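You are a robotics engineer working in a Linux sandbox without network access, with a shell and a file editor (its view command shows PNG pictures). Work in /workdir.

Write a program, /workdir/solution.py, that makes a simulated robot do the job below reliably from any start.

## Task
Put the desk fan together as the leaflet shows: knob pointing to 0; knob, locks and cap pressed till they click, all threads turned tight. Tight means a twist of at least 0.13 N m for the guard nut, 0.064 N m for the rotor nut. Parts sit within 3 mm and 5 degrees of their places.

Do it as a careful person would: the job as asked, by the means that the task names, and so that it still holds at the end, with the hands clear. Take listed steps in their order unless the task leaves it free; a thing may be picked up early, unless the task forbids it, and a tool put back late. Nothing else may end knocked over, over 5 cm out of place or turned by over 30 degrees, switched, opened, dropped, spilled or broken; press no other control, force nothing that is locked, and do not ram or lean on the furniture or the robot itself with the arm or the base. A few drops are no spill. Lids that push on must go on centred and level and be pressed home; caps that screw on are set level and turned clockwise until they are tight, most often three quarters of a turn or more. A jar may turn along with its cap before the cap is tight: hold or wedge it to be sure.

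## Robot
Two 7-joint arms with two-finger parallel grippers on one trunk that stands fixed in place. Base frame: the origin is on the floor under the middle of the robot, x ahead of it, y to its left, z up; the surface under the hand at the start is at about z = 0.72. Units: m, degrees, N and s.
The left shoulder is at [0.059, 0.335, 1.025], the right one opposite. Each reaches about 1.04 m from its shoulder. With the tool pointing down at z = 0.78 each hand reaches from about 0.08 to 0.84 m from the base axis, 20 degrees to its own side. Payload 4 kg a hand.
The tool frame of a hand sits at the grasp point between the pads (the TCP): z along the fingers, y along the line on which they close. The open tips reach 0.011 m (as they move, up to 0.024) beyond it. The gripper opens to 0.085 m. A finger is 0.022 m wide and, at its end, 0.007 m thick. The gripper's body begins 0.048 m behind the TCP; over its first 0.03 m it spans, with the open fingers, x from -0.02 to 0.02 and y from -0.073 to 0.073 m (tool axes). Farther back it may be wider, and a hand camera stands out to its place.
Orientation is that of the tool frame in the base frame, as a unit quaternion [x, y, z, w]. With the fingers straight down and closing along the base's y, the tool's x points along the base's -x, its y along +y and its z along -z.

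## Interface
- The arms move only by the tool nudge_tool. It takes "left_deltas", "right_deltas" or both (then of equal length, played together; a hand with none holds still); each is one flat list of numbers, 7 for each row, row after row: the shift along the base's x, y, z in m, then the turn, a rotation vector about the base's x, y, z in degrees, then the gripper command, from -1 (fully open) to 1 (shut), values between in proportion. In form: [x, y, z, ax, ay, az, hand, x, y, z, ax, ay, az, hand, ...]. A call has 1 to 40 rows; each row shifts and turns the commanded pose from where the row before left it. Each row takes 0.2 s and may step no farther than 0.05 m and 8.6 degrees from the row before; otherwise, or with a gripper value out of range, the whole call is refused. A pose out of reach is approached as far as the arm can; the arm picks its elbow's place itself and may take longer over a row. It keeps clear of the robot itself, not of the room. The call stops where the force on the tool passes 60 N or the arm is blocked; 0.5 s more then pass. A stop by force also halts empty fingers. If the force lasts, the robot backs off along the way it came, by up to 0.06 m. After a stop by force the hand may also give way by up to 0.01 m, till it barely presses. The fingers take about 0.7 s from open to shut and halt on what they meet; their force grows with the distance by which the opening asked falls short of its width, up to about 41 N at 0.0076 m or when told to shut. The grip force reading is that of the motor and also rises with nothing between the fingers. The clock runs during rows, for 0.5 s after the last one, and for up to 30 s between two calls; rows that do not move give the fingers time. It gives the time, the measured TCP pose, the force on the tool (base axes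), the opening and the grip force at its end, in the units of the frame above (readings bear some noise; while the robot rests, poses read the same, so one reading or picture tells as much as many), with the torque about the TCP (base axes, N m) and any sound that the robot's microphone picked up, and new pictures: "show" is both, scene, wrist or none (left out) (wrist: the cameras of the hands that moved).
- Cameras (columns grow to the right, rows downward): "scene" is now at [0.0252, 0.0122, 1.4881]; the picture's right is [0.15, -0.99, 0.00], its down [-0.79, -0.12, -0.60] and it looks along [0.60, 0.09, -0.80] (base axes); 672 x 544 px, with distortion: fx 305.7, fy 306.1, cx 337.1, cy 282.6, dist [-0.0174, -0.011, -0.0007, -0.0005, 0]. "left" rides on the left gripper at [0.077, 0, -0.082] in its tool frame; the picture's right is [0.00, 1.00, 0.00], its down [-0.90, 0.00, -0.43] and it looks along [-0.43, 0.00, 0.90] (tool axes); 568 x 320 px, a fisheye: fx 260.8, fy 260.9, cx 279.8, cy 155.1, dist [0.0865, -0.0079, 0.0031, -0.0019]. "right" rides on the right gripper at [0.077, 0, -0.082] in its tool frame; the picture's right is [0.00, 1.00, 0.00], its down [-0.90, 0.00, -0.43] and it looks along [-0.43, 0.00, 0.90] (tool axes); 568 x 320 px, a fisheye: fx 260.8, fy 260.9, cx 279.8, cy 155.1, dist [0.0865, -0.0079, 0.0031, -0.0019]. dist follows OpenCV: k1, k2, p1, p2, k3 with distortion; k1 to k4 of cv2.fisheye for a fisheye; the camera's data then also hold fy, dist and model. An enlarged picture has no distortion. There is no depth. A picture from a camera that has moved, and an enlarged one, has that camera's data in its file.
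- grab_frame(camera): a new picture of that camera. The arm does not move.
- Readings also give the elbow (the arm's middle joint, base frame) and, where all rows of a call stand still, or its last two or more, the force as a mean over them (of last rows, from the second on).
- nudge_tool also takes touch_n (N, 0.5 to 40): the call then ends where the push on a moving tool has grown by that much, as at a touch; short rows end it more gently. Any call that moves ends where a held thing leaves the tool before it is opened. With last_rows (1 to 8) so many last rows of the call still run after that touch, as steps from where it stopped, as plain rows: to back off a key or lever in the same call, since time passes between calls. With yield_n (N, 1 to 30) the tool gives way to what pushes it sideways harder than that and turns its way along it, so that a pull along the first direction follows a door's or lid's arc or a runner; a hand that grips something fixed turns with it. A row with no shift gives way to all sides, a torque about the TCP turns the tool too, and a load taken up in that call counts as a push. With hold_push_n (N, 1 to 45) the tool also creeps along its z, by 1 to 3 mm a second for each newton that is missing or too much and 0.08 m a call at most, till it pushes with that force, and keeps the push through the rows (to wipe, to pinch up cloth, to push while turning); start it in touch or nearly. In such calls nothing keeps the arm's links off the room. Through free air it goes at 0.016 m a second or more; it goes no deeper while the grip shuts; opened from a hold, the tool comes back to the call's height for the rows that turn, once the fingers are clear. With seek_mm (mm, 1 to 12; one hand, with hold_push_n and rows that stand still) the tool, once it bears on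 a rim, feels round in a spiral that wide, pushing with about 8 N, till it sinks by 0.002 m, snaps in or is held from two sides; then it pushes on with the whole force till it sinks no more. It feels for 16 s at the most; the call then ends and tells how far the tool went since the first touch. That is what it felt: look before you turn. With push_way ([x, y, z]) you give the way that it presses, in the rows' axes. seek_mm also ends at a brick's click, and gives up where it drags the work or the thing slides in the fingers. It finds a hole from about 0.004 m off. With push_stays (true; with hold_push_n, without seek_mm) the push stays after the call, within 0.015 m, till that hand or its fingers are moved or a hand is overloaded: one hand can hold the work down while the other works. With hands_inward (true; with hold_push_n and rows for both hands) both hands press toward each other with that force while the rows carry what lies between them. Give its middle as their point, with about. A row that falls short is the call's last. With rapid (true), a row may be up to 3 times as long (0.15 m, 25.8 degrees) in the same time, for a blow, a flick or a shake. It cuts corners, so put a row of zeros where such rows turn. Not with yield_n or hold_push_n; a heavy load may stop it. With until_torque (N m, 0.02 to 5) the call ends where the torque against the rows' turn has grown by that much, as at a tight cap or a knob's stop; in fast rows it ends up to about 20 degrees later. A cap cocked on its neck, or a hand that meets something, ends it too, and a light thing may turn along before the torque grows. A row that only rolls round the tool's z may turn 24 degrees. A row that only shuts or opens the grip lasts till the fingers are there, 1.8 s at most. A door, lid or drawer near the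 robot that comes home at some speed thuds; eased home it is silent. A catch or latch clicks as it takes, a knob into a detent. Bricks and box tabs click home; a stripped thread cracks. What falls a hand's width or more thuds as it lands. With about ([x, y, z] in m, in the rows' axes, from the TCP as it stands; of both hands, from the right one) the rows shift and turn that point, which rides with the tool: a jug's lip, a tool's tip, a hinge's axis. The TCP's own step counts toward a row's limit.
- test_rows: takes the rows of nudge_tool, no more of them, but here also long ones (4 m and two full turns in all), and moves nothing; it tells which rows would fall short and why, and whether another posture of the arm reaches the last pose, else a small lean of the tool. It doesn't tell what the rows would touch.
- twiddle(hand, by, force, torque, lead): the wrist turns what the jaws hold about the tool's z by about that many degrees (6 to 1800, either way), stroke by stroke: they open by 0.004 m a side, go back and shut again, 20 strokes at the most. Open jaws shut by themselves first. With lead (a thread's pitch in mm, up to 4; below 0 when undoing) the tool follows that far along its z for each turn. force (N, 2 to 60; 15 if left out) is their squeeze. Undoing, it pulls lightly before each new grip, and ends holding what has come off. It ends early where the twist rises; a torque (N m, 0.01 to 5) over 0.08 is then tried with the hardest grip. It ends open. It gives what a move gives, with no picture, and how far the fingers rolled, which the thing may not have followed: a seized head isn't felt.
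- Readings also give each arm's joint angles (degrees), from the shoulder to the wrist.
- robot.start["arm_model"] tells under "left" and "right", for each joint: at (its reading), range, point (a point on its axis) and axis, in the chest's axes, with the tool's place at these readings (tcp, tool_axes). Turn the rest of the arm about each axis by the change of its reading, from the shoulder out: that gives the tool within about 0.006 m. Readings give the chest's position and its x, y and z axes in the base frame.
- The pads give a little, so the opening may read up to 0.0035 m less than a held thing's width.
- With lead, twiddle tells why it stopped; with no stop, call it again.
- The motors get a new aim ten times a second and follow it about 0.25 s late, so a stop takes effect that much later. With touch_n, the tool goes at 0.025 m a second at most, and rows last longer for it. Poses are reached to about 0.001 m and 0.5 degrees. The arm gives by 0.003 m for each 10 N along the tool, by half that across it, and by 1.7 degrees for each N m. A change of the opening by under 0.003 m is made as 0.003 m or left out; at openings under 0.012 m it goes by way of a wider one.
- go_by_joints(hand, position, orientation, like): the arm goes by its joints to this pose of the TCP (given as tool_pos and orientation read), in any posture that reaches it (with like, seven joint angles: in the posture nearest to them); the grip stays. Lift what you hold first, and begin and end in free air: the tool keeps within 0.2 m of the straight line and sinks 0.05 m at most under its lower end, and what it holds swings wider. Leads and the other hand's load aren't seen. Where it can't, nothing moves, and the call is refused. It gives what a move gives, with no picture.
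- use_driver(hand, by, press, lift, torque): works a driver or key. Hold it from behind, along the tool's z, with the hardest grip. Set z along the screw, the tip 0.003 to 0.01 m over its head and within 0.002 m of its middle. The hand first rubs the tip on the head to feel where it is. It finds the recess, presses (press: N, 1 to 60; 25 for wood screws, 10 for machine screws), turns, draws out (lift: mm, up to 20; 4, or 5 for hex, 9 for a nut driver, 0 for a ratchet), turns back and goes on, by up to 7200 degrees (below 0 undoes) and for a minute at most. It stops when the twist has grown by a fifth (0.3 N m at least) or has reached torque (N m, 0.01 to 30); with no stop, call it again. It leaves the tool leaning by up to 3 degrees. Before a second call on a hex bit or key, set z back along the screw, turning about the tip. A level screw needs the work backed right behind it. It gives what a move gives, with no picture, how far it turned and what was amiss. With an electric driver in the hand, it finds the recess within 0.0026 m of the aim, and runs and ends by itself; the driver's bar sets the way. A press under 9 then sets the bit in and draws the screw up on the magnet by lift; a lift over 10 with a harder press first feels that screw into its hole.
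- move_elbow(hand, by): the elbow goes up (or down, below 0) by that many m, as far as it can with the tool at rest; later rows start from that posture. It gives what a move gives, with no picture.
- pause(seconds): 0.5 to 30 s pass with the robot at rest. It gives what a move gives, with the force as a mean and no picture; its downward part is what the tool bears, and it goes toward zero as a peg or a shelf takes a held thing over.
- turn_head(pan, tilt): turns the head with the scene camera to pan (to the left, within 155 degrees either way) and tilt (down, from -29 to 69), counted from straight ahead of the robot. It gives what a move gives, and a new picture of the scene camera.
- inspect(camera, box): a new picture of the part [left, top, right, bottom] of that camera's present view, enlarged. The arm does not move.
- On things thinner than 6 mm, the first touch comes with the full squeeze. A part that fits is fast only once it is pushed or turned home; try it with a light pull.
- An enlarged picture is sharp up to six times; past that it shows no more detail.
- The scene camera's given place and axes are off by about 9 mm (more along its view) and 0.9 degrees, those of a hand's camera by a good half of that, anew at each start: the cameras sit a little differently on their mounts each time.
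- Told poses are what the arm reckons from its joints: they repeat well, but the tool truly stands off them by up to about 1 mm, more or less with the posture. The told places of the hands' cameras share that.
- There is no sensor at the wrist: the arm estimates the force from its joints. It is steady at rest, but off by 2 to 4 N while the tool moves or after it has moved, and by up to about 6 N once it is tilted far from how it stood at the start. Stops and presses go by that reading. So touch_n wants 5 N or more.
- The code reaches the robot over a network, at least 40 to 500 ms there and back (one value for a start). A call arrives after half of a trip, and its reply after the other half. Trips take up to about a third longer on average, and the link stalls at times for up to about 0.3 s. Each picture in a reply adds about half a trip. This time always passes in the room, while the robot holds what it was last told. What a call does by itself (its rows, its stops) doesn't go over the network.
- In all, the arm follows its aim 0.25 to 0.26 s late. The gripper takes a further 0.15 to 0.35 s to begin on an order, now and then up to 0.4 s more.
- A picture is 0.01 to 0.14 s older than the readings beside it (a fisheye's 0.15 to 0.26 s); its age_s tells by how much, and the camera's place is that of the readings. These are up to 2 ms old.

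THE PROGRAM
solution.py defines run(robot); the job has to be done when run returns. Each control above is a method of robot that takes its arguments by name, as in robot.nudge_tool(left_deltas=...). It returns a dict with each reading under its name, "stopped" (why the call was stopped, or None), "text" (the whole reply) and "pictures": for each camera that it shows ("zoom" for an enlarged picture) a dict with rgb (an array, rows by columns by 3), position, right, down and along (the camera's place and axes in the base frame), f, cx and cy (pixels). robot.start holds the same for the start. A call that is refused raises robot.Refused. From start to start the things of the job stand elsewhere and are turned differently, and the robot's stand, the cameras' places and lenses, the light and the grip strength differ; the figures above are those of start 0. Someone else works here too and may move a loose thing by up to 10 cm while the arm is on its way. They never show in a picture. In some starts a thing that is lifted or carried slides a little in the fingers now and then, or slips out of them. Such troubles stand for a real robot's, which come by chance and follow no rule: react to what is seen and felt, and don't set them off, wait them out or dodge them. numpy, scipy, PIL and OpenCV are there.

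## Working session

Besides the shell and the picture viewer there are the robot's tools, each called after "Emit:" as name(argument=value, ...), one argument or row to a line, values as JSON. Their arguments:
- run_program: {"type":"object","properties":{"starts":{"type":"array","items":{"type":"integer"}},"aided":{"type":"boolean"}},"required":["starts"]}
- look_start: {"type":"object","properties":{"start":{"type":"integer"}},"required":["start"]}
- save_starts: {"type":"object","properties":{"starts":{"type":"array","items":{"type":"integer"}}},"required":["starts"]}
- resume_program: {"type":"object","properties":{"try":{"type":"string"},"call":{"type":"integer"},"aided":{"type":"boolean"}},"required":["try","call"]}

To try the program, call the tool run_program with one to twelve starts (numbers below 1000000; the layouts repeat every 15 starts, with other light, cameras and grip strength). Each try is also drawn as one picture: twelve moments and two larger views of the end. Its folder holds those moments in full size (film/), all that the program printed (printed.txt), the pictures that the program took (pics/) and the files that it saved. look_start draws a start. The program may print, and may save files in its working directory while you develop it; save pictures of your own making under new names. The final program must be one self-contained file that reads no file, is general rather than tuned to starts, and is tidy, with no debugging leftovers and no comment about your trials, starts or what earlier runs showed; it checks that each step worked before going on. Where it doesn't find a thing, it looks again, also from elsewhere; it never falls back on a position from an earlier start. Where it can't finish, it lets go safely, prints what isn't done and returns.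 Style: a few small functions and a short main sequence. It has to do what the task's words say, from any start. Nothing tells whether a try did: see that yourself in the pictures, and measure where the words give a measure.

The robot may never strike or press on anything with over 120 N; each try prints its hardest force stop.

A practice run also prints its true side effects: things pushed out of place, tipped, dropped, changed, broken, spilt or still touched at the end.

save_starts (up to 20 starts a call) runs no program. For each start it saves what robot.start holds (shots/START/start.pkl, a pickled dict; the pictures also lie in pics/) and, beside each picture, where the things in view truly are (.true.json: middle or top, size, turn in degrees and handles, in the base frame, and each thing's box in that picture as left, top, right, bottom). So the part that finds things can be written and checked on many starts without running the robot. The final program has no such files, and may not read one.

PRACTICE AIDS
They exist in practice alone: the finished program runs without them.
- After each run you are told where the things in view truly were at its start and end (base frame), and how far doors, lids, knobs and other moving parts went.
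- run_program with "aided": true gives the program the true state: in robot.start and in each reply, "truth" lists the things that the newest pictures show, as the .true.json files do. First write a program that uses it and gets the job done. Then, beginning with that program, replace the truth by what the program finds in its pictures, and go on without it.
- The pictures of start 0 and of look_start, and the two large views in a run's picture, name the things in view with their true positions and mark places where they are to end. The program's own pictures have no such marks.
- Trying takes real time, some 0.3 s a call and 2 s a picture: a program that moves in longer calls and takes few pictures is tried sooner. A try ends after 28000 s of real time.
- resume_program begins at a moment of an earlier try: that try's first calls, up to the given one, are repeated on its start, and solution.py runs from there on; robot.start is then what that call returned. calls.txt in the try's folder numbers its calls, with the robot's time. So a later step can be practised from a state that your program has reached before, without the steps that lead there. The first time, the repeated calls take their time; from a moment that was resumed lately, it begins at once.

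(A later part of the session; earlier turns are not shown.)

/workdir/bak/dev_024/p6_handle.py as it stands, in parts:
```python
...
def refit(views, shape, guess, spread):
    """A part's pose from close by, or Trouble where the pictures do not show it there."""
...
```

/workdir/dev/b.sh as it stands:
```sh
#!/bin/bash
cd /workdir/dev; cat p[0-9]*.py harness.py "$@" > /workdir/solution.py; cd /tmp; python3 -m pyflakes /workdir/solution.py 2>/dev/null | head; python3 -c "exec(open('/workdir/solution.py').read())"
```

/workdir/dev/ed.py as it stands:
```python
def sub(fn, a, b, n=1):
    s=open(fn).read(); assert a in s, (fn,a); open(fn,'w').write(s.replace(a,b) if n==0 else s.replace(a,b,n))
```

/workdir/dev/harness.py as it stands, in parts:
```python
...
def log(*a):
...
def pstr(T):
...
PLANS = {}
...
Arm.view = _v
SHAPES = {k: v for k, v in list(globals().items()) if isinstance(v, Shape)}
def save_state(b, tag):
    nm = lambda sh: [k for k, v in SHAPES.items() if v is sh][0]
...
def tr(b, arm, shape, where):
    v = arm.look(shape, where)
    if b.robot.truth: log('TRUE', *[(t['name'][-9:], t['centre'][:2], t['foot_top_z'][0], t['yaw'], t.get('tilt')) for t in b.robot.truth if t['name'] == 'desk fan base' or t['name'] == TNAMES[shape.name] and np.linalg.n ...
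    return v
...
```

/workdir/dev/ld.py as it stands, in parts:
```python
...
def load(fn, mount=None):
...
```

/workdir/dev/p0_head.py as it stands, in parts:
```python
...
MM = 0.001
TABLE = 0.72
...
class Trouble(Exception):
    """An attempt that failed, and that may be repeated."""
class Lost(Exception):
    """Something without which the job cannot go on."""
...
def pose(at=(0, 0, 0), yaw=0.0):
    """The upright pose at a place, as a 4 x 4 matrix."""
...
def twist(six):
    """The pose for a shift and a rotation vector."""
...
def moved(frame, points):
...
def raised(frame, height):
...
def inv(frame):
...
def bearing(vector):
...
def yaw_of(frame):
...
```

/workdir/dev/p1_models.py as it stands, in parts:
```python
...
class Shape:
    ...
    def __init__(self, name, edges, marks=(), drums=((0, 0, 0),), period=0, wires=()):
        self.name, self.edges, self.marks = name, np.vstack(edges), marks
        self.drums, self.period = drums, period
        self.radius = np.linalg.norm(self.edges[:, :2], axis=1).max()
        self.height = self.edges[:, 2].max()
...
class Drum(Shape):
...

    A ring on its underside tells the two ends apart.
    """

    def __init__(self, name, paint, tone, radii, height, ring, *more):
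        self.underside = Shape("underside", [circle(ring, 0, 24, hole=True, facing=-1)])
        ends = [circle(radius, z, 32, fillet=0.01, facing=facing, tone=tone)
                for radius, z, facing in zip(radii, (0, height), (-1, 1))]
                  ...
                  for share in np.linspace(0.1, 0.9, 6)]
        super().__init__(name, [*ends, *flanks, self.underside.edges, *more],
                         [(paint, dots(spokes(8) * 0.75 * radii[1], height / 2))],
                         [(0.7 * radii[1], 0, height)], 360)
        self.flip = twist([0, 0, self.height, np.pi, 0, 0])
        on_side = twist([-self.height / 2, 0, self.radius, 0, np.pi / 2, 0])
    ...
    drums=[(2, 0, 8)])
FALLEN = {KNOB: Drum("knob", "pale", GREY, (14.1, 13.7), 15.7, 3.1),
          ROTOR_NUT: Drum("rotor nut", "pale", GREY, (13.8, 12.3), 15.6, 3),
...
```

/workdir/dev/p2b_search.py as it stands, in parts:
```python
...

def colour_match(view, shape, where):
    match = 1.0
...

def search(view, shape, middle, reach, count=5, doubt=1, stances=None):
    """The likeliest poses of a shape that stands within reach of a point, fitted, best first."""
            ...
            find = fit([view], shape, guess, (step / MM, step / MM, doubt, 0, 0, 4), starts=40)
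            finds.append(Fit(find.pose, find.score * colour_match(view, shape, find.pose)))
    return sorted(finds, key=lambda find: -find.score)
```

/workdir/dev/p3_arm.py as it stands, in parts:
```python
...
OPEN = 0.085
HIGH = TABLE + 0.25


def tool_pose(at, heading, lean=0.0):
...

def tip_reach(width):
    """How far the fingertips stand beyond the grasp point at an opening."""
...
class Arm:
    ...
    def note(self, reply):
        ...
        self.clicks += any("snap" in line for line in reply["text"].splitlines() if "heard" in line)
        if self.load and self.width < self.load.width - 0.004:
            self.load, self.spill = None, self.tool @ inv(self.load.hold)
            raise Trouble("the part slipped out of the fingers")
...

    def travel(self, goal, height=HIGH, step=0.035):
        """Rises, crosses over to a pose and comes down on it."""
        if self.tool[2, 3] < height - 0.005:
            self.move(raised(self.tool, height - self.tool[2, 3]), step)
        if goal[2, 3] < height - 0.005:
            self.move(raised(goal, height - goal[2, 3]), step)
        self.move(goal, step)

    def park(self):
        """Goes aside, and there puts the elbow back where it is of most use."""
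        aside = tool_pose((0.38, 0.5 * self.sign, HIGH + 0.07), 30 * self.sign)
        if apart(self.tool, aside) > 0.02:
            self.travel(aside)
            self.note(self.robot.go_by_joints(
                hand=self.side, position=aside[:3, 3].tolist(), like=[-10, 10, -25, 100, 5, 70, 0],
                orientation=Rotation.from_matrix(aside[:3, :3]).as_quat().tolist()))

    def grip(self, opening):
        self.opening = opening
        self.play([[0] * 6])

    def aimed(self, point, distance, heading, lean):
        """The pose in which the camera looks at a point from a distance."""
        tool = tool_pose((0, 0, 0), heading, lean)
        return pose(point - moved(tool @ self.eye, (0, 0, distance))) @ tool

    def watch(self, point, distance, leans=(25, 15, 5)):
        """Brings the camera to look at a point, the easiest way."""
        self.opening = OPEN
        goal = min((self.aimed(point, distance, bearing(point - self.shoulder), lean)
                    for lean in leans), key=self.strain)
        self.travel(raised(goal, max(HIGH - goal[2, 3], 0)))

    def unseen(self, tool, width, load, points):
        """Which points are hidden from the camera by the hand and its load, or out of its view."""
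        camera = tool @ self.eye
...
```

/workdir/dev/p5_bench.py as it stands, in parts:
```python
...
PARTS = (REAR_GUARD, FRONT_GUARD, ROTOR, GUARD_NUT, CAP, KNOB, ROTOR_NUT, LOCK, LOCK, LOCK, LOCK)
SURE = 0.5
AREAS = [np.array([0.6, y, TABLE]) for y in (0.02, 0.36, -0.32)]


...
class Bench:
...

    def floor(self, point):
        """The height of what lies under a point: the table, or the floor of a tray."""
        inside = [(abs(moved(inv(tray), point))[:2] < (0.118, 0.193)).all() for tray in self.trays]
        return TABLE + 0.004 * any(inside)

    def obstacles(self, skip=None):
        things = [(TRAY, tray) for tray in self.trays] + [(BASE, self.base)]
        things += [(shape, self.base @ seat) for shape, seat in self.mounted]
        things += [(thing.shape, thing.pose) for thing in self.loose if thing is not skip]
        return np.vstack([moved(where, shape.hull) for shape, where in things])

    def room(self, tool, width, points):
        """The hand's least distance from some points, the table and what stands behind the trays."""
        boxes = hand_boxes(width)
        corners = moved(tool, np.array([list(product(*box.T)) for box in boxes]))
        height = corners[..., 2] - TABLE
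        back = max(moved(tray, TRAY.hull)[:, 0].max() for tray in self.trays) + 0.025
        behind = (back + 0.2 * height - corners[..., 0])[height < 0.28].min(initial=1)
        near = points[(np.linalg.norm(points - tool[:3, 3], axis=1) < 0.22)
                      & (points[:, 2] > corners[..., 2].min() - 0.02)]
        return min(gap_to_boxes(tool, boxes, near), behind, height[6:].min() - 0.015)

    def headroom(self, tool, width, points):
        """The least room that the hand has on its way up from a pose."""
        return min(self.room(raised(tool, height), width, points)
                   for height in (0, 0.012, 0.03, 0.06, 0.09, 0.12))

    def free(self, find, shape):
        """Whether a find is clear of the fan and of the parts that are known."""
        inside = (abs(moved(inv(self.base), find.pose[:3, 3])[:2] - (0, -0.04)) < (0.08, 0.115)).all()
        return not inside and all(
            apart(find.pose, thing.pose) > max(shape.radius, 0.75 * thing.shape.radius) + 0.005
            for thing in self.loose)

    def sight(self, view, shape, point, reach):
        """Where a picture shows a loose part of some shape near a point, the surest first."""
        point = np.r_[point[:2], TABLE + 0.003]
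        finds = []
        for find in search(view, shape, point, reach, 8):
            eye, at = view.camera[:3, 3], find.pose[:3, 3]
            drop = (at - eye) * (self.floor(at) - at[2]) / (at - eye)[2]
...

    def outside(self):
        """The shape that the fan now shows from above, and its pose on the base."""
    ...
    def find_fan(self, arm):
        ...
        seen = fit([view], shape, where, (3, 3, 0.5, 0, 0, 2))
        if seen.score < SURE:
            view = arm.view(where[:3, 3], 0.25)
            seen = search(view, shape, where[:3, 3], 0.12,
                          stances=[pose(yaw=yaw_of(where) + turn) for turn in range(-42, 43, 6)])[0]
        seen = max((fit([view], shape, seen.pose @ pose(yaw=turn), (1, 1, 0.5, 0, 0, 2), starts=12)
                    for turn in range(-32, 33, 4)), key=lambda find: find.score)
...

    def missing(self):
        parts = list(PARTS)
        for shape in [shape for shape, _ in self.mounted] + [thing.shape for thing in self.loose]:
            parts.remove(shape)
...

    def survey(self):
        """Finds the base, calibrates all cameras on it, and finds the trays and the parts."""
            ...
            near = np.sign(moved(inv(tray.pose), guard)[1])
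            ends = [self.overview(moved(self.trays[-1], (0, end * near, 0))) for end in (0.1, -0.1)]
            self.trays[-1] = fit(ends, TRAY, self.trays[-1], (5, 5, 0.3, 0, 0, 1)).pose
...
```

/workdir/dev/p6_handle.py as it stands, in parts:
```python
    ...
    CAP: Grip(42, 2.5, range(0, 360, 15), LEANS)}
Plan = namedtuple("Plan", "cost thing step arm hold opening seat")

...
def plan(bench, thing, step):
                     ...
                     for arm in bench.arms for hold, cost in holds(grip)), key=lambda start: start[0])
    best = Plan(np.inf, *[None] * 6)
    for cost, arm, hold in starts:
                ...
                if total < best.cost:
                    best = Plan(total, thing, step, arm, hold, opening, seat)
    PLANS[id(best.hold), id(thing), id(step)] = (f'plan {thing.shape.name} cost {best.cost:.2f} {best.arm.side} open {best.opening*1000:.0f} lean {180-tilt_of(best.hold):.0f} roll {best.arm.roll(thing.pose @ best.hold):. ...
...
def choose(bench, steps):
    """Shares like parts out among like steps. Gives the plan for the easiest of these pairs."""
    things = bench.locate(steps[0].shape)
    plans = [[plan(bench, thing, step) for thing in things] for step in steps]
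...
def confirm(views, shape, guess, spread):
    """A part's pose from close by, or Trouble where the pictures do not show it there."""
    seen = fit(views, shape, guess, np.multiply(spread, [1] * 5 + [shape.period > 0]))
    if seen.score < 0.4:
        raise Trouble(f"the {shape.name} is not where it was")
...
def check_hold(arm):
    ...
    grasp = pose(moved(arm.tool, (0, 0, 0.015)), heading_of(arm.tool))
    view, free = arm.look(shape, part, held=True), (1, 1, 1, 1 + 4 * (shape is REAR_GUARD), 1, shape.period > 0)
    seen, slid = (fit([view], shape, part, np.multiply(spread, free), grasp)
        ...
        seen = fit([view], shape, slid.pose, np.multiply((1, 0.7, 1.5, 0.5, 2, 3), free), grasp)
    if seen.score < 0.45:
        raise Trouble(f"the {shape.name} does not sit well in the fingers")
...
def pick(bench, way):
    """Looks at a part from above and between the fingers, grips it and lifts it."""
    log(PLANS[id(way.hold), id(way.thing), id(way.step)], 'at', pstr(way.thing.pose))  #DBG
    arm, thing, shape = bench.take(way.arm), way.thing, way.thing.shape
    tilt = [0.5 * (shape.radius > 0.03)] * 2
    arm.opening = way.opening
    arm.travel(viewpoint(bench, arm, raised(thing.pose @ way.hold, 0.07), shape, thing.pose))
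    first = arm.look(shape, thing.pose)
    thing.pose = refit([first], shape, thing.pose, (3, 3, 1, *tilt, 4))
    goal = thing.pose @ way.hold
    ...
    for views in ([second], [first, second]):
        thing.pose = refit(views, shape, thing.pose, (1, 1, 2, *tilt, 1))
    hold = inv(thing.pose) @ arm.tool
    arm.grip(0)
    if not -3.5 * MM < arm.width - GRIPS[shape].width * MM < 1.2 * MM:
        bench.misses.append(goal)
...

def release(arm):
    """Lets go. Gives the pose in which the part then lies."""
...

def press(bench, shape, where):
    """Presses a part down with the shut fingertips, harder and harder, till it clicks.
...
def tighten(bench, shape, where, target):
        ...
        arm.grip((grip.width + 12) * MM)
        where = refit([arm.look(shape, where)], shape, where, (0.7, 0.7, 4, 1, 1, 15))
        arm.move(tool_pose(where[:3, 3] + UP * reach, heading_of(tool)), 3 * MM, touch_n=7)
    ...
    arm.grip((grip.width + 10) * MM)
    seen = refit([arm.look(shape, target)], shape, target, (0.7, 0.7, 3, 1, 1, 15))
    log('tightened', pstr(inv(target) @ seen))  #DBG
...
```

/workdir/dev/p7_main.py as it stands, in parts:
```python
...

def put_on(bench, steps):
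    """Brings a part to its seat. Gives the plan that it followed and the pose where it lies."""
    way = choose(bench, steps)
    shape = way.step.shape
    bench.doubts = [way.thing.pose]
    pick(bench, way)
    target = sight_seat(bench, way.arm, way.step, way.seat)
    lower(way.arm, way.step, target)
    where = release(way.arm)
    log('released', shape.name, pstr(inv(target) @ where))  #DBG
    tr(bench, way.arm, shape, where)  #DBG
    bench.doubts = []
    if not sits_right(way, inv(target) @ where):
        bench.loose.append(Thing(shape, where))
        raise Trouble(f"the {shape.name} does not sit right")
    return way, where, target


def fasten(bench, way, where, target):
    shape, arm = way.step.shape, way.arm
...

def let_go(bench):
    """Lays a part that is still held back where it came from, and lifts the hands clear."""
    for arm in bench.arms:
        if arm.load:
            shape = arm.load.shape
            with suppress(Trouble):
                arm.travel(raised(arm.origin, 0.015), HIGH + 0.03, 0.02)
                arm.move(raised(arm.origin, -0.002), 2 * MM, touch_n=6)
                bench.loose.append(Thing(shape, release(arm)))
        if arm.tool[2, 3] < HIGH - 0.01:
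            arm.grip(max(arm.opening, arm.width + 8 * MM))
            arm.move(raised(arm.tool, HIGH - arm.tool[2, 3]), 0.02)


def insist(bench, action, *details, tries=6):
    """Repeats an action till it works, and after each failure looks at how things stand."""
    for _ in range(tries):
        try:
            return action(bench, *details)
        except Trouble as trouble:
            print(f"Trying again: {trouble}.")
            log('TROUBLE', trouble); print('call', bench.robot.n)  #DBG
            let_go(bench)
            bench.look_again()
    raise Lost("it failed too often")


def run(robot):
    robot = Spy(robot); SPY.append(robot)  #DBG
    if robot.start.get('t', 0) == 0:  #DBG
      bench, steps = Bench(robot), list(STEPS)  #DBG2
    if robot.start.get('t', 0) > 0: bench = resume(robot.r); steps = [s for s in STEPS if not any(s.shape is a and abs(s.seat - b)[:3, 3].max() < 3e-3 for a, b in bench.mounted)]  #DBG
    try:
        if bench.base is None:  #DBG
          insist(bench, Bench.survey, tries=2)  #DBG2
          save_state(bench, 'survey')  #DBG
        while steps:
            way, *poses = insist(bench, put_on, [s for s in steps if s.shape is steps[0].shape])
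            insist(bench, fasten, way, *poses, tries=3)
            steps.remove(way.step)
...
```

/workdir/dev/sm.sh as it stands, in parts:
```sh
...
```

```bash
cd /workdir/runs; cat 02[2-8]_*/log.txt | grep -E "nudge [lr]  p=" | grep -i -o -E "stopped.{0,60}" | sed -E 's/[0-9.]+/N/g' | sort | uniq -c | head; cd /workdir/dev; cat > /tmp/ed1.py <<'EOF'
exec(open('/workdir/dev/ed.py').read())
import re
f='p1_models.py'
sub(f,'''        self.drums, self.period = drums, period
''','''        self.drums, self.period, self.part = drums, period, self
''')
sub(f,'''    A ring on its underside tells the two ends apart.
    """

    def __init__(self, name, paint, tone, radii, height, ring, *more):
        self.underside = Shape("underside", [circle(ring, 0, 24, hole=True, facing=-1)])
''','''    Its underside is the end on which a ring of some radius fits better than `plain`.
    """

    def __init__(self, part, paint, tone, radii, height, ring, plain=0.45, more=()):
        self.underside = Shape("underside", [circle(ring, 0, 24, hole=True, facing=-1)])
''')
sub(f,'super().__init__(name, [*ends','super().__init__(part.name, [*ends')
sub(f,'''        self.flip = twist(''','''        self.part, self.plain, self.size = part, plain, 0.1
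        self.flip = twist(''')
s=open(f).read(); i=s.index('FALLEN = {')
s=s[:i]+'''FALLEN = {drum.part: drum for drum in (
    Drum(KNOB, "pale", GREY, (14.1, 13.7), 15.7, 3.1),
    Drum(ROTOR_NUT, "pale", GREY, (13.8, 12.3), 15.6, 3),
    Drum(GUARD_NUT, "blue", GREY, (23.8, 22.5), 14, 23.8, 0.63,
         [circle(13.35, 14, 24, hole=True), circle(13.35, 0, 24, hole=True, facing=-1)]),
    Drum(LOCK, "yellow", YELLOW, (7.8, 7.7), 14.5, 3.2),
    Drum(CAP, "blue", BLUE, (20.6, 20.5), 12.3, 12.6))}
'''
open(f,'w').write(s)

f='p3_arm.py'
s=open(f).read(); i=s.index('    def travel('); j=s.index('    def grip(')
s=s[:i]+'''    def travel(self, goal, height=HIGH, step=0.035):
        """Rises, crosses over to a pose and comes down on it."""
        low = [end for end in (self.tool, goal) if end[2, 3] < height - 0.005]
        for way in [raised(end, height - end[2, 3]) for end in low] + [goal]:
            if self.move(way, step):
                raise Trouble(f"the {self.side} arm was stopped on its way")

    def swing(self, goal, like=None):
        """Goes to a pose by the joints. Unlike rows, this does not turn a steep wrist over."""
        like = like or [-self.sign * bearing(goal[:3, 3] - self.shoulder), 45, 0, 90, 0,
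                        60 - 1.7 * lean_of(goal), 0]
        self.note(self.robot.go_by_joints(
            hand=self.side, position=goal[:3, 3].tolist(), like=like,
            orientation=Rotation.from_matrix(goal[:3, :3]).as_quat().tolist()))

    def easy(self, point):
        """The pose that suits the wrist best, high over a point."""
        return tool_pose([*point[:2], HIGH], bearing(point - self.shoulder), 20)

    def rise(self):
        """Goes straight up, and there takes a steep lean out of the hand."""
        self.move(raised(self.tool, max(HIGH - self.tool[2, 3], 0)), 0.02)
        if lean_of(self.tool) > 45:
            with suppress(self.robot.Refused):
                self.swing(self.easy(self.tool[:3, 3]))

    def park(self):
        """Goes aside, and there puts the elbow back where it is of most use."""
        aside = tool_pose((0.38, 0.5 * self.sign, HIGH + 0.07), 30 * self.sign)
        if apart(self.tool, aside) > 0.02:
            self.travel(aside)
            with suppress(self.robot.Refused):
                self.swing(aside, [-10, 10, -25, 100, 5, 70, 0])

'''+s[j:]
open(f,'w').write(s)
sub(f,'''def tip_reach(''','''def lean_of(tool):
    return np.degrees(np.arctan2(tool[2, 0], -tool[2, 2]))


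def tip_reach(''')

f='p5_bench.py'
s=open(f).read(); i=s.index('    def floor('); j=s.index('    def outside(')
s=s[:i]+'''    def floor(self, point):
        """The height of what lies under a point: the table, the floor of a tray or the base."""
        tops = [(tray, (0.118, 0.193), 0.004) for tray in self.trays]
        tops.append((self.base @ pose(BASE.middle * (1, 1, 0)), (0.075, 0.11), 0.028))
        return TABLE + max(height * (abs(moved(inv(frame), point))[:2] < half).all()
                           for frame, half, height in tops)

    def parts(self, skip=None):
        """The shapes and poses of the parts that are known, mounted or loose."""
        return ([(shape, self.base @ seat) for shape, seat in self.mounted]
                + [(thing.shape, thing.pose) for thing in self.loose if thing is not skip])

    def missing(self):
        parts = list(PARTS)
        for shape, _ in self.parts():
            parts.remove(shape.part)
        return parts

    def obstacles(self, skip=None):
        things = [(TRAY, tray) for tray in self.trays] + [(BASE, self.base)] + self.parts(skip)
        return np.vstack([moved(where, shape.hull) for shape, where in things])

    def room(self, tool, width, points):
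        """The hand's least distance from some points, the table and what stands behind the trays."""
        boxes = hand_boxes(width)
        corners = moved(tool, np.array([list(product(*box.T)) for box in boxes]))
        height = corners[..., 2] - TABLE
        back = max(moved(tray, TRAY.hull)[:, 0].max() for tray in self.trays) + 0.025
        behind = (back + 0.2 * height - corners[..., 0])[height < 0.28].min(initial=1)
        near = points[(np.linalg.norm(points - moved(tool, (0, 0, -0.1)), axis=1) < 0.23)
                      & (points[:, 2] > corners[..., 2].min() - 0.02)]
        return min(gap_to_boxes(tool, boxes, near), behind, height[6:].min() - 0.008)

    def headroom(self, tool, width, points):
        """The least room that the hand has on its way up from a pose."""
        return min(self.room(raised(tool, height), width, points)
                   for height in (0, 0.012, 0.03, 0.06, 0.09, 0.12))

    def behind_fan(self, point, eye):
        drums = [(43, 28, 156)] + [(100, 100, 190)] * (len(self.mounted) > 1)
        return hidden(moved(inv(self.base), [point]), moved(inv(self.base), eye), drums)[0]

    def free(self, shape, where):
        """Whether a find is something else than one of the known parts."""
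        return all(np.linalg.norm((moved(where, shape.middle) - moved(place, other.middle))[:2])
                   > 0.75 * min(other.radius, 0.05) + 0.005
                   for other, place in self.parts() if shape.radius < 2 * other.radius)

    def sight(self, view, shape, point, reach):
        """Where a picture shows a loose part of some shape near a point, the surest first."""
        finds, eye = [], view.camera[:3, 3]
        for find in search(view, shape, np.r_[point[:2], self.floor(point)], reach, 8):
            middle, low = moved(find.pose, shape.middle), moved(find.pose, shape.hull)[:, 2].min()
            where = pose((middle - eye) * (self.floor(middle) - low) / (middle - eye)[2]) @ find.pose
            if self.free(shape, where) and not self.behind_fan(middle, eye):
                finds.append(coloured(view, shape, fit([view], shape, where, (1, 1, 0.7, 0, 0, 1),
                                                       starts=20)))
        return sorted(finds, key=lambda find: -find.score)

'''+s[j:]
i=s.index('    def missing(self):\n        parts = list(PARTS)\n        for shape in [shape'); j=s.index('    def survey(')
s=s[:i]+'''    def overview(self, point, unsure=True):
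        """Looks at the table round a point with a hand's camera, and notes the parts there.

        If unsure, a small part in a new place is noted as one that may lie any way up.
        """
        point = np.r_[point[:2], TABLE]
        arm = self.take(self.nearest(point))
        arm.watch(point, 0.37)
        view = arm.view(point, 0.25)
        for index, tray in enumerate(self.trays):
            if apart(tray, pose(point)) < 0.15:
                seen = fit([view], TRAY, tray, (9, 9, 0.3, 0, 0, 1))
                self.trays[index] = seen.pose if seen.score > 0.4 else tray
        for thing in list(self.loose):
            if abs(thing.pose[:2, 3] - point[:2]).max() < REACH - 0.02:
                seen = fit([view], thing.shape, thing.pose, (2, 2, 0.5, 0, 0, 2), starts=40)
                thing.pose = seen.pose
                if coloured(view, thing.shape, seen).score < 0.4:
                    log('forgot', thing.shape.name, pstr(thing.pose), round(seen.score, 2))  #DBG
                    self.loose.remove(thing)
        finds = cache(lambda shape: self.sight(view, shape, point, REACH))
        for shape in self.missing():
            log('overview', shape.name, *[(np.round(f.pose[:3, 3] * 1000).tolist(), round(float(f.score), 2)) for f in finds(shape) if self.free(shape, f.pose) and f.score > 0.3][:3])  #DBG
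            self.loose += [Thing(FALLEN.get(shape, shape) if unsure else shape, find.pose)
                           for find in finds(shape)
                           if find.score > SURE and self.free(shape, find.pose)][:1]
        return view

'''+s[j:]
s=s.replace('''self.overview(moved(self.trays[-1], (0, end * near, 0))) for end in (0.1, -0.1)]''','''self.overview(moved(self.trays[-1], (0, end * near, 0)), unsure=False)
                    for end in (0.1, -0.1)]''')
s=s.replace('SURE = 0.5\n','SURE = 0.5\nREACH = 0.13\n')
s=s.replace('''        if seen.score < SURE:
            raise Lost("the fan is nowhere to be seen")
        base = seen.pose @ inv(seat)
        self.base = pose([*base[:2, 3], TABLE], yaw_of(base))
''','''        if seen.score > SURE:
            base = seen.pose @ inv(seat)
            self.base = pose([*base[:2, 3], TABLE], yaw_of(base))
''')
open(f,'w').write(s)

f='p2b_search.py'
s=open(f).read(); i=s.index('def colour_match'); j=s.index('def search(')
s=s[:i]+'''def coloured(view, shape, find):
    """A find, with its score lessened as far as the colours there are not those of the shape."""
    where, score = find
    for paint, marks in shape.marks:
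        points = moved(where, marks)
        shown = view.shows(points) & ~hidden(marks, moved(inv(where), view.camera[:3, 3]),
                                             shape.drums)
        if shown.any():
            score *= sample(view.paints[paint], view.project(points[shown])[None]).mean()
    return Fit(where, score)


'''+s[j:]
s=s.replace('finds.append(Fit(find.pose, find.score * colour_match(view, shape, find.pose)))','finds.append(coloured(view, shape, find))')
open(f,'w').write(s)

f='p6_handle.py'
sub(f,'"cost thing step arm hold opening seat")','"cost thing arm hold width opening step seat", defaults=[None] * 7)')
sub(f,'best = Plan(np.inf, *[None] * 6)','best = Plan(np.inf)')
sub(f,'Plan(total, thing, step, arm, hold, opening, seat)','Plan(total, thing, arm, hold, grip.width * MM, opening, step, seat)')
sub(f,'things = bench.locate(steps[0].shape)','things = [thing for thing in bench.loose if thing.shape is steps[0].shape]')
sub(f,'''    seen = fit(views, shape, guess, np.multiply(spread, [1] * 5 + [shape.period > 0]))
''','''    seen = refit(views, shape, guess, spread, np.multiply(spread, 2.5))
''')
s=open(f).read(); i=s.index('    view, free = arm.look(shape, part, held=True)'); j=s.index('    if seen.score < 0.45:')
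s=s[:i]+'''    free = (1, 1, 1, 1 if shape in GRIPS and shape is not REAR_GUARD else 5, 1, 1)
    near, far = np.multiply([(0.7, 0.7, 0.5, 0.5, 1, 3), (4, 1, 4, 0.7, 5, 8)], free)
    seen = refit([arm.look(shape, part, held=True)], shape, part, near, far, grasp)
'''+s[j:]
s=s.replace('= refit([first]','= confirm([first]').replace('= refit(views, shape, thing.pose','= confirm(views, shape, thing.pose').replace('where = refit([arm.look','where = confirm([arm.look').replace('seen = refit([arm.look(shape, target)]','seen = confirm([arm.look(shape, target)]')
s=s.replace("arm.width - GRIPS[shape].width * MM < 1.2 * MM","arm.width - way.width < 1.2 * MM")
s=s.replace("log(PLANS[id(way.hold), id(way.thing), id(way.step)], 'at'","log(PLANS.get((id(way.hold), id(way.thing), id(way.step)), f'plan turn {way.thing.shape.name} {way.cost:.1f} {way.arm.side} lean {lean_of(way.thing.pose @ way.hold):.0f} roll {way.arm.roll(way.thing.pose @ way.hold):.0f} width {way.width * 1000:.0f}'), 'at'")
s=s.replace('''    arm.opening = way.opening
''','''    arm.opening, bench.doubts = way.opening, [thing.pose]
''')
i=s.index('def release('); j=s.index('def press(')
s=s[:i]+'''def release(bench, arm):
    """Lets go of a part, and looks at how it then lies."""
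    thing = Thing(arm.load.shape, arm.tool @ inv(arm.load.hold))
    arm.load = None
    bench.loose.append(thing)
    bench.doubts = [thing.pose]
    arm.grip(arm.width + 7 * MM)
    with suppress(Trouble) if thing.shape not in GRIPS else suppress():
        thing.pose = confirm([arm.look(thing.shape, thing.pose)], thing.shape, thing.pose,
                             (1, 1, 2, 2, 2, 3))
    return thing


'''+s[j:]
open(f,'w').write(s)
EOF
python3 /tmp/ed1.py; grep -n "colour_match\|refit" p*.py | cut -c1-120
```

```text
      5 stopped in row N (left hand): the held thing left the tool; the com
      4 stopped in row N (right hand): the held thing left the tool; the co
p2_vision.py:133:def refit(views, shape, guess, near, far, about=None):
p6_handle.py:79:    seen = refit(views, shape, guess, spread, np.multiply(spread, 2.5))
p6_handle.py:91:    seen = refit([arm.look(shape, part, held=True)], shape, part, near, far, grasp)
```

```bash
cd /workdir/dev; cat > p6b_fallen.py <<'EOF'


# ---------------------------------------------------------------- parts that have moved or fallen

def cheapest(options, surcharge):
    """The best of some options (cost, ...), with a surcharge that is slow to work out."""
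    best = (np.inf,)
    for cost, *option in sorted(options, key=lambda option: option[0]):
        if cost < best[0]:
            best = min(best, (cost + surcharge(*option), *option), key=lambda option: option[0])
    return best[1:]


def tumbled(bench, view, shape, point, reach):
    """Where a picture shows a part that may lie askew, the surest first."""
    far = (2, 2, 4, 15, 15, 8) if shape.part in FALLEN else (4, 4, 10, 6, 6, 4)
    finds = [coloured(view, shape, refit([view], shape, find.pose, (1, 1, 1, 0, 0, 3), far))
             for find in bench.sight(view, shape, point, reach)[:3]]
    log('tumbled', shape.name, *[(pstr(f.pose), round(float(f.score), 2)) for f in finds])  #DBG
    return sorted((find for find in finds if find.score > 0.35), key=lambda find: -find.score)


def peer(bench, drum, where):
    """A close picture of a small part, with as much of one end in it as may be."""
    middle, points = moved(where, drum.middle), bench.obstacles()

    def option(arm, roll, lean, distance):
        tool = arm.aimed(middle, distance, bearing(middle - arm.shoulder) + roll, lean)
        eye = (tool @ arm.eye)[:3, 3]
        end_on = min(abs(unit(eye - middle) @ where[:3, 2]), 0.9 if abs(where[2, 2]) > 0.7 else 0.65)
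        return (effort(arm, tool) + 10 * distance - 5 * end_on + 20 * bench.behind_fan(middle, eye),
                arm, tool)

    ways = product(bench.arms, range(-90, 91, 30), (20, 0, -15), (0.18, 0.24, 0.3))
    arm, tool = cheapest((option(*way) for way in ways),
                         lambda _, tool: crowding(bench, raised(tool, -0.01), OPEN, points))
    arm.opening = OPEN
    bench.take(arm).travel(tool)
    return arm.look(drum, where)


def examine(bench, drum, where):
    """Notes how a small part lies, if a close look shows it near a pose. Tells whether it does."""
    for _ in range(2):
        view = peer(bench, drum, where)
        finds = tumbled(bench, view, drum, moved(where, drum.middle), 0.025)
        if not finds or finds[0].score < 0.45:
            return False
        where = finds[0].pose
        ray = unit(moved(inv(where), view.camera[:3, 3]))
        if abs(ray[2]) > 0.45:
            break
    facing = where if ray[2] < 0 else where @ drum.flip
    ring = fit([view], drum.underside, facing, (0.7, 0.7, 0.7, 0, 0, 0))
    thing = Thing(drum, facing if ring.score > drum.plain else facing @ drum.flip)
    if tilt_of(thing.pose) < 15:
        for find in bench.sight(view, drum.part, thing.pose[:3, 3], 0.01)[:1]:
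            thing = Thing(drum.part, find.pose) if find.score > SURE else thing
    log('examined', drum.name, pstr(thing.pose), f'tilt {tilt_of(thing.pose):.0f} score {finds[0].score:.2f} ring {ring.score:.2f} end {ray[2]:.2f}', thing.shape is drum.part)  #DBG
    tr(bench, None, drum, thing.pose)  #DBG
    bench.loose.append(thing)
    return True


def hunt(bench, shape):
    """Looks for a missing part: where it may have got to, where the head sees one, everywhere."""
    look = FALLEN.get(shape, shape)

    def places():
        yield from [where[:3, 3] for where in bench.doubts]
        finds = [find for view, area in zip(bench.scene_views(), AREAS)
                 for find in bench.sight(view, look, area, 0.26)]
        yield from (find.pose[:3, 3] for find in sorted(finds, key=lambda find: -find.score)[:3])
        yield from product((0.5, 0.7), (0.45, 0.25, 0.05, -0.15, -0.35))

    count = bench.missing().count(shape)
    for place in places():
        view = bench.overview(place)
        if bench.missing().count(shape) < count:
            return
        for find in tumbled(bench, view, look, np.r_[place[:2], TABLE], REACH):
            if look is shape and find.score > SURE:
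                return bench.loose.append(Thing(shape, find.pose))
            if look is not shape and examine(bench, look, find.pose):
                return
    raise Lost(f"the {shape.name} is nowhere to be seen")


def pinches(bench, thing):
    """The ways to grip a fallen part, each with a cost and with the turn that it allows."""
    drum, axis = thing.shape, thing.pose[:3, 2]
    middle = moved(thing.pose, drum.middle)
    steady = np.degrees(np.arctan2(drum.height, 2 * drum.radius))
    for heading, lean in product(bearing(axis) + np.arange(0, 360, 15), range(-30, 41, 10)):
        along, across, up = axis @ pose(yaw=heading)[:3, :3]
        slope = wrap(np.degrees(np.arctan2(along, up)) - 90) + 90
        aim = 90 * (slope > 135)
        turn, width = min(slope - aim, STEEP - lean), GRIPS[drum.part].width * MM
        left = (slope - aim - turn) / (steady if aim else 90 - steady)
        cost = 3 * left + 5 * abs(across)
        if abs(across) > 0.97:
            cost, turn, width = 6, 0, drum.height
        elif abs(across) > 0.25:
            continue
        elif left > 0.55 or not -30 < slope < 225:
            cost, turn = 5 + 5 * abs(across), 0
        tips = tool_pose(middle, heading, lean) @ pose((0.002, 0, 0.004))
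        for lift, arm in product((1.5, 5, 9), bench.arms):
            low = bench.floor(middle) + (lift + 11 * abs(np.sin(np.radians(lean)))) * MM
            tool = raised(tips, max(low - tips[2, 3], 0)) @ pose((0, 0, -tip_reach(width)))
            weak = (max(low - middle[2] + MM, 0) / (2 * MM)) ** 2
            yield (cost + abs(lean) / 50 + lift / 10 + weak + effort(arm, tool), turn,
                   Plan(cost, thing, arm, inv(thing.pose) @ tool, width, width + 0.012))


def free_spots(bench, arm, lean):
    """The poses with some lean in which an arm may set its load down in its tray, with costs."""
    drum, points = arm.load.shape, bench.obstacles()
    tray = min(bench.trays, key=lambda tray: apart(tray, pose(arm.shoulder)))
    for x, y in product(np.linspace(-0.075, 0.075, 6), np.linspace(-0.15, 0.15, 11)):
        spot = moved(tray, (x, y, 0.004))
        gap = np.linalg.norm((points - spot)[:, :2], axis=1).min() - drum.radius
        for roll in range(-60, 61, 20):
            heading = bearing(spot - arm.shoulder) + roll
            tool = tool_pose((0, 0, 0), heading, lean)
            part = tool @ inv(arm.load.hold)
            foot = [*moved(part, drum.middle)[:2], moved(part, drum.hull)[:, 2].min()]
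            goal = pose(spot - foot) @ tool
            yield (effort(arm, goal) + effort(arm, tool_pose(spot, heading, -20)) + (roll / 50) ** 2
                   + max(0.05 - gap, 0) ** 2 / 0.015 ** 2, goal)


def turn_up(bench, thing):
    """Gives a fallen part up to a quarter turn towards standing, and sets it down in a tray."""
    points = bench.obstacles(thing)

    def hindrance(_, way):
        tool = thing.pose @ way.hold
        return jinx(bench, tool) + sum(crowding(bench, tool, gap, points)
                                       for gap in (way.width, way.opening))

    turn, way = cheapest(pinches(bench, thing), hindrance)
    arm, lean = way.arm, lean_of(thing.pose @ way.hold) + turn
    pick(bench, way)
    goal, = cheapest(free_spots(bench, arm, lean),
                     lambda goal: crowding(bench, raised(goal, 0.005), way.opening, points))
    log(f'turn {turn:.0f} to lean {lean:.0f} roll {arm.roll(goal):.0f} room {bench.headroom(raised(goal, 0.005), way.opening, points) * 1000:.0f}', pstr(goal @ inv(arm.load.hold)))  #DBG
    arm.travel(arm.easy(goal[:3, 3]), step=0.02)
    if lean > 45:
        arm.swing(raised(goal, HIGH - goal[2, 3]))
    set_down(bench, arm, goal)
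    arm.rise()


def stand_up(bench, shape):
    """Sees to it that all loose parts of a shape are found and stand upright."""
    for _ in range(12):
        doubtful = [thing for thing in bench.loose if thing.shape is FALLEN.get(shape)]
        if doubtful:
            bench.loose.remove(doubtful[0])
            bench.doubts = [doubtful[0].pose]
            if examine(bench, doubtful[0].shape, doubtful[0].pose) and bench.loose[-1].shape is not shape:
                turn_up(bench, bench.loose[-1])
        elif shape in bench.missing():
            hunt(bench, shape)
        else:
            return
    raise Lost(f"the {shape.name} does not get upright")
EOF
cat > /tmp/ed2.py <<'EOF'
exec(open('/workdir/dev/ed.py').read())
f='p6_handle.py'
sub(f,'''    with suppress(Trouble) if thing.shape not in GRIPS else suppress():
        thing.pose = confirm([arm.look(thing.shape, thing.pose)], thing.shape, thing.pose,
                             (1, 1, 2, 2, 2, 3))
    return thing
''','''    view = arm.look(thing.shape, thing.pose)
    thing.pose = confirm([view], thing.shape, thing.pose, (1, 1, 2, 2, 2, 3))
    return thing


def set_down(bench, arm, tool):
    """Lowers the hand to a pose in which its load stands on something, and lets go."""
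    arm.travel(raised(tool, 0.02), step=0.02)
    arm.move(raised(tool, -0.003), 2 * MM, touch_n=6)
    release(bench, arm)
''')
f='p3_arm.py'
sub(f,'HIGH = TABLE + 0.25\n','HIGH = TABLE + 0.25\nSTEEP = 63\n')
sub(f,'''        if self.load and self.width < self.load.width - 0.004:
''','''        if self.load and (self.width < self.load.width - 0.004 or "left the tool" in reply["text"]):
''')
f='p7_main.py'
s=open(f).read(); i=s.index('def put_on('); j=s.index('def fasten(')
s=s[:i]+'''def put_on(bench, steps):
    """Brings a part to its seat. Gives the plan that it followed and the pose where it lies."""
    stand_up(bench, steps[0].shape)
    way = choose(bench, steps)
    pick(bench, way)
    target = sight_seat(bench, way.arm, way.step, way.seat)
    lower(way.arm, way.step, target)
    thing = release(bench, way.arm)
    log('released', thing.shape.name, pstr(inv(target) @ thing.pose))  #DBG
    tr(bench, way.arm, thing.shape, thing.pose)  #DBG
    if not sits_right(way, inv(target) @ thing.pose):
        raise Trouble(f"the {thing.shape.name} does not sit right")
    bench.loose.remove(thing)
    bench.doubts = []
    return way, thing.pose, target


'''+s[j:]
i=s.index('def let_go('); j=s.index('def run(')
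s=s[:i]+'''def let_go(bench):
    """Lays a part that is still held back where it came from, and lifts the hands clear."""
    for arm in bench.arms:
        if arm.load:
            with suppress(Trouble):
                arm.rise()
                set_down(bench, arm, arm.origin)
        if arm.tool[2, 3] < HIGH - 0.01:
            arm.load = None
            arm.grip(max(arm.opening, arm.width + 8 * MM))
        arm.rise()


def look_again(bench):
    """After a mishap: looks at the fan, and wherever a part may have moved or fallen."""
    for arm in bench.arms:
        if arm.spill is not None:
            bench.doubts, arm.spill = [arm.spill, *bench.doubts], None
    if bench.trays:
        bench.find_fan(bench.nearest(bench.base[:3, 3]))
        for where in bench.doubts:
            bench.overview(where[:3, 3])


def insist(bench, action, *details, tries=10):
    """Repeats an action till it works, and after each failure looks at how things stand."""
    for attempt in range(tries):
        try:
            if attempt:
                let_go(bench)
                look_again(bench)
            return action(bench, *details)
        except (Trouble, bench.robot.Refused) as trouble:
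            print(f"Trying again: {trouble}.")
            log('TROUBLE', trouble); print('call', bench.robot.n)  #DBG
    raise Lost("it failed too often")


'''+s[j:]
s=s.replace('''    let_go(bench)
    bench.take(None)''','''    with suppress(Trouble):
        let_go(bench)
        bench.take(None)''')
open(f,'w').write(s)
f='harness.py'
sub(f,'''    v = arm.look(shape, where)
    if b.robot.truth''','''    v = arm.look(shape, where) if arm else None
    if b.robot.truth''')
sub(f,'''SHAPES = {k: v for k, v in list(globals().items()) if isinstance(v, Shape)}''','''SHAPES = {k: v for k, v in list(globals().items()) if isinstance(v, Shape)}
SHAPES.update({'D' + d.name: d for d in FALLEN.values()})''')
sub('sm.sh','^(plan|','^(plan|turn|examined|forgot|')
EOF
python3 /tmp/ed2.py; ./b.sh; wc -l ../solution.py
```

```text
1578 ../solution.py
```

Emit:
resume_program(
  try="024_start111",
  call=67,
  aided=true,
)

```text
start 111: the program ran to its end; ended at 1386 s after 556 calls; force stops 0; side effects: none; picture: runs/029_start111/film.png
truly, at the start (base frame, m): desk fan base middle [0.564, 0.043, 0.798], turned -77.0 degrees; rear fan guard middle [0.498, 0.299, 0.753], turned -86.0 degrees; fan rotor middle [0.693, 0.349, 0.737], turned -41.0 degrees; front fan guard middle [0.494, -0.229, 0.748], turned -89.0 degrees; speed knob middle [0.728, -0.155, 0.732], turned 0.0 degrees; guard nut middle [0.658, 0.223, 0.731], turned -86.0 degrees; rotor nut middle [0.732, 0.229, 0.732], turned -86.0 degrees; guard lock middle [0.626, -0.232, 0.731], turned 68.0 degrees; guard lock middle [0.635, -0.272, 0.731], turned -20.0 degrees; guard lock middle [0.674, -0.202, 0.731], turned 163.0 degrees; guard lock middle [0.644, -0.306, 0.731],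 turned -89.0 degrees; centre cap middle [0.74, -0.256, 0.73], turned -121.0 degrees; rotor draining tray middle [0.586, 0.305, 0.726], turned -86.0 degrees; guard draining tray middle [0.582, -0.227, 0.726], turned -89.0 degrees
truly, at the end (base frame, m): desk fan base middle [0.564, 0.045, 0.798], turned -81.0 degrees; rear fan guard middle [0.603, 0.051, 0.849], turned -81.0 degrees; fan rotor middle [0.603, 0.051, 0.855], turned -80.0 degrees; front fan guard middle [0.603, 0.051, 0.888], turned -81.0 degrees; speed knob middle [0.483, 0.032, 0.757], turned -81.0 degrees; guard nut middle [0.603, 0.051, 0.832], turned 152.0 degrees; rotor nut middle [0.603, 0.051, 0.876], turned -23.0 degrees; guard lock middle [0.667, 0.137, 0.877], turned 31.0 degrees; guard lock middle [0.517, 0.115, 0.877], turned -53.0 degrees; guard lock middle [0.689, -0.012, 0.877], turned 158.0 degrees; guard lock middle [0.54, -0.035, 0.877], turned -15.0 degrees; centre cap middle [0.603, 0.051, 0.913], turned -96.0 degrees; cabinet top panel middle [0.484, -0.765, 0.74], turned -94.0 degrees; right pink door pivot pin middle [0.658, 0.749, 0.866], slid to -0.0 (shut 0.0, open 0.008); rotor draining tray middle [0.586, 0.306, 0.726], turned -86.0 degrees
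truly, parts that move: right pink door pivot pin slides from 0 (shut) to 8 (open) mm: -0 at the start, -0 to -0 on the way, -0 at the end; right orange cabinet door turns from 0 (shut) to 150 (open) degrees: 0 at the start, 0 to 0 on the way, 0 at the end
Trying again: the part slipped out of the fingers.
call 80
Trying again: the part slipped out of the fingers.
call 355
Trying again: the cap is not where it was.
call 569
The fan is put together.
```

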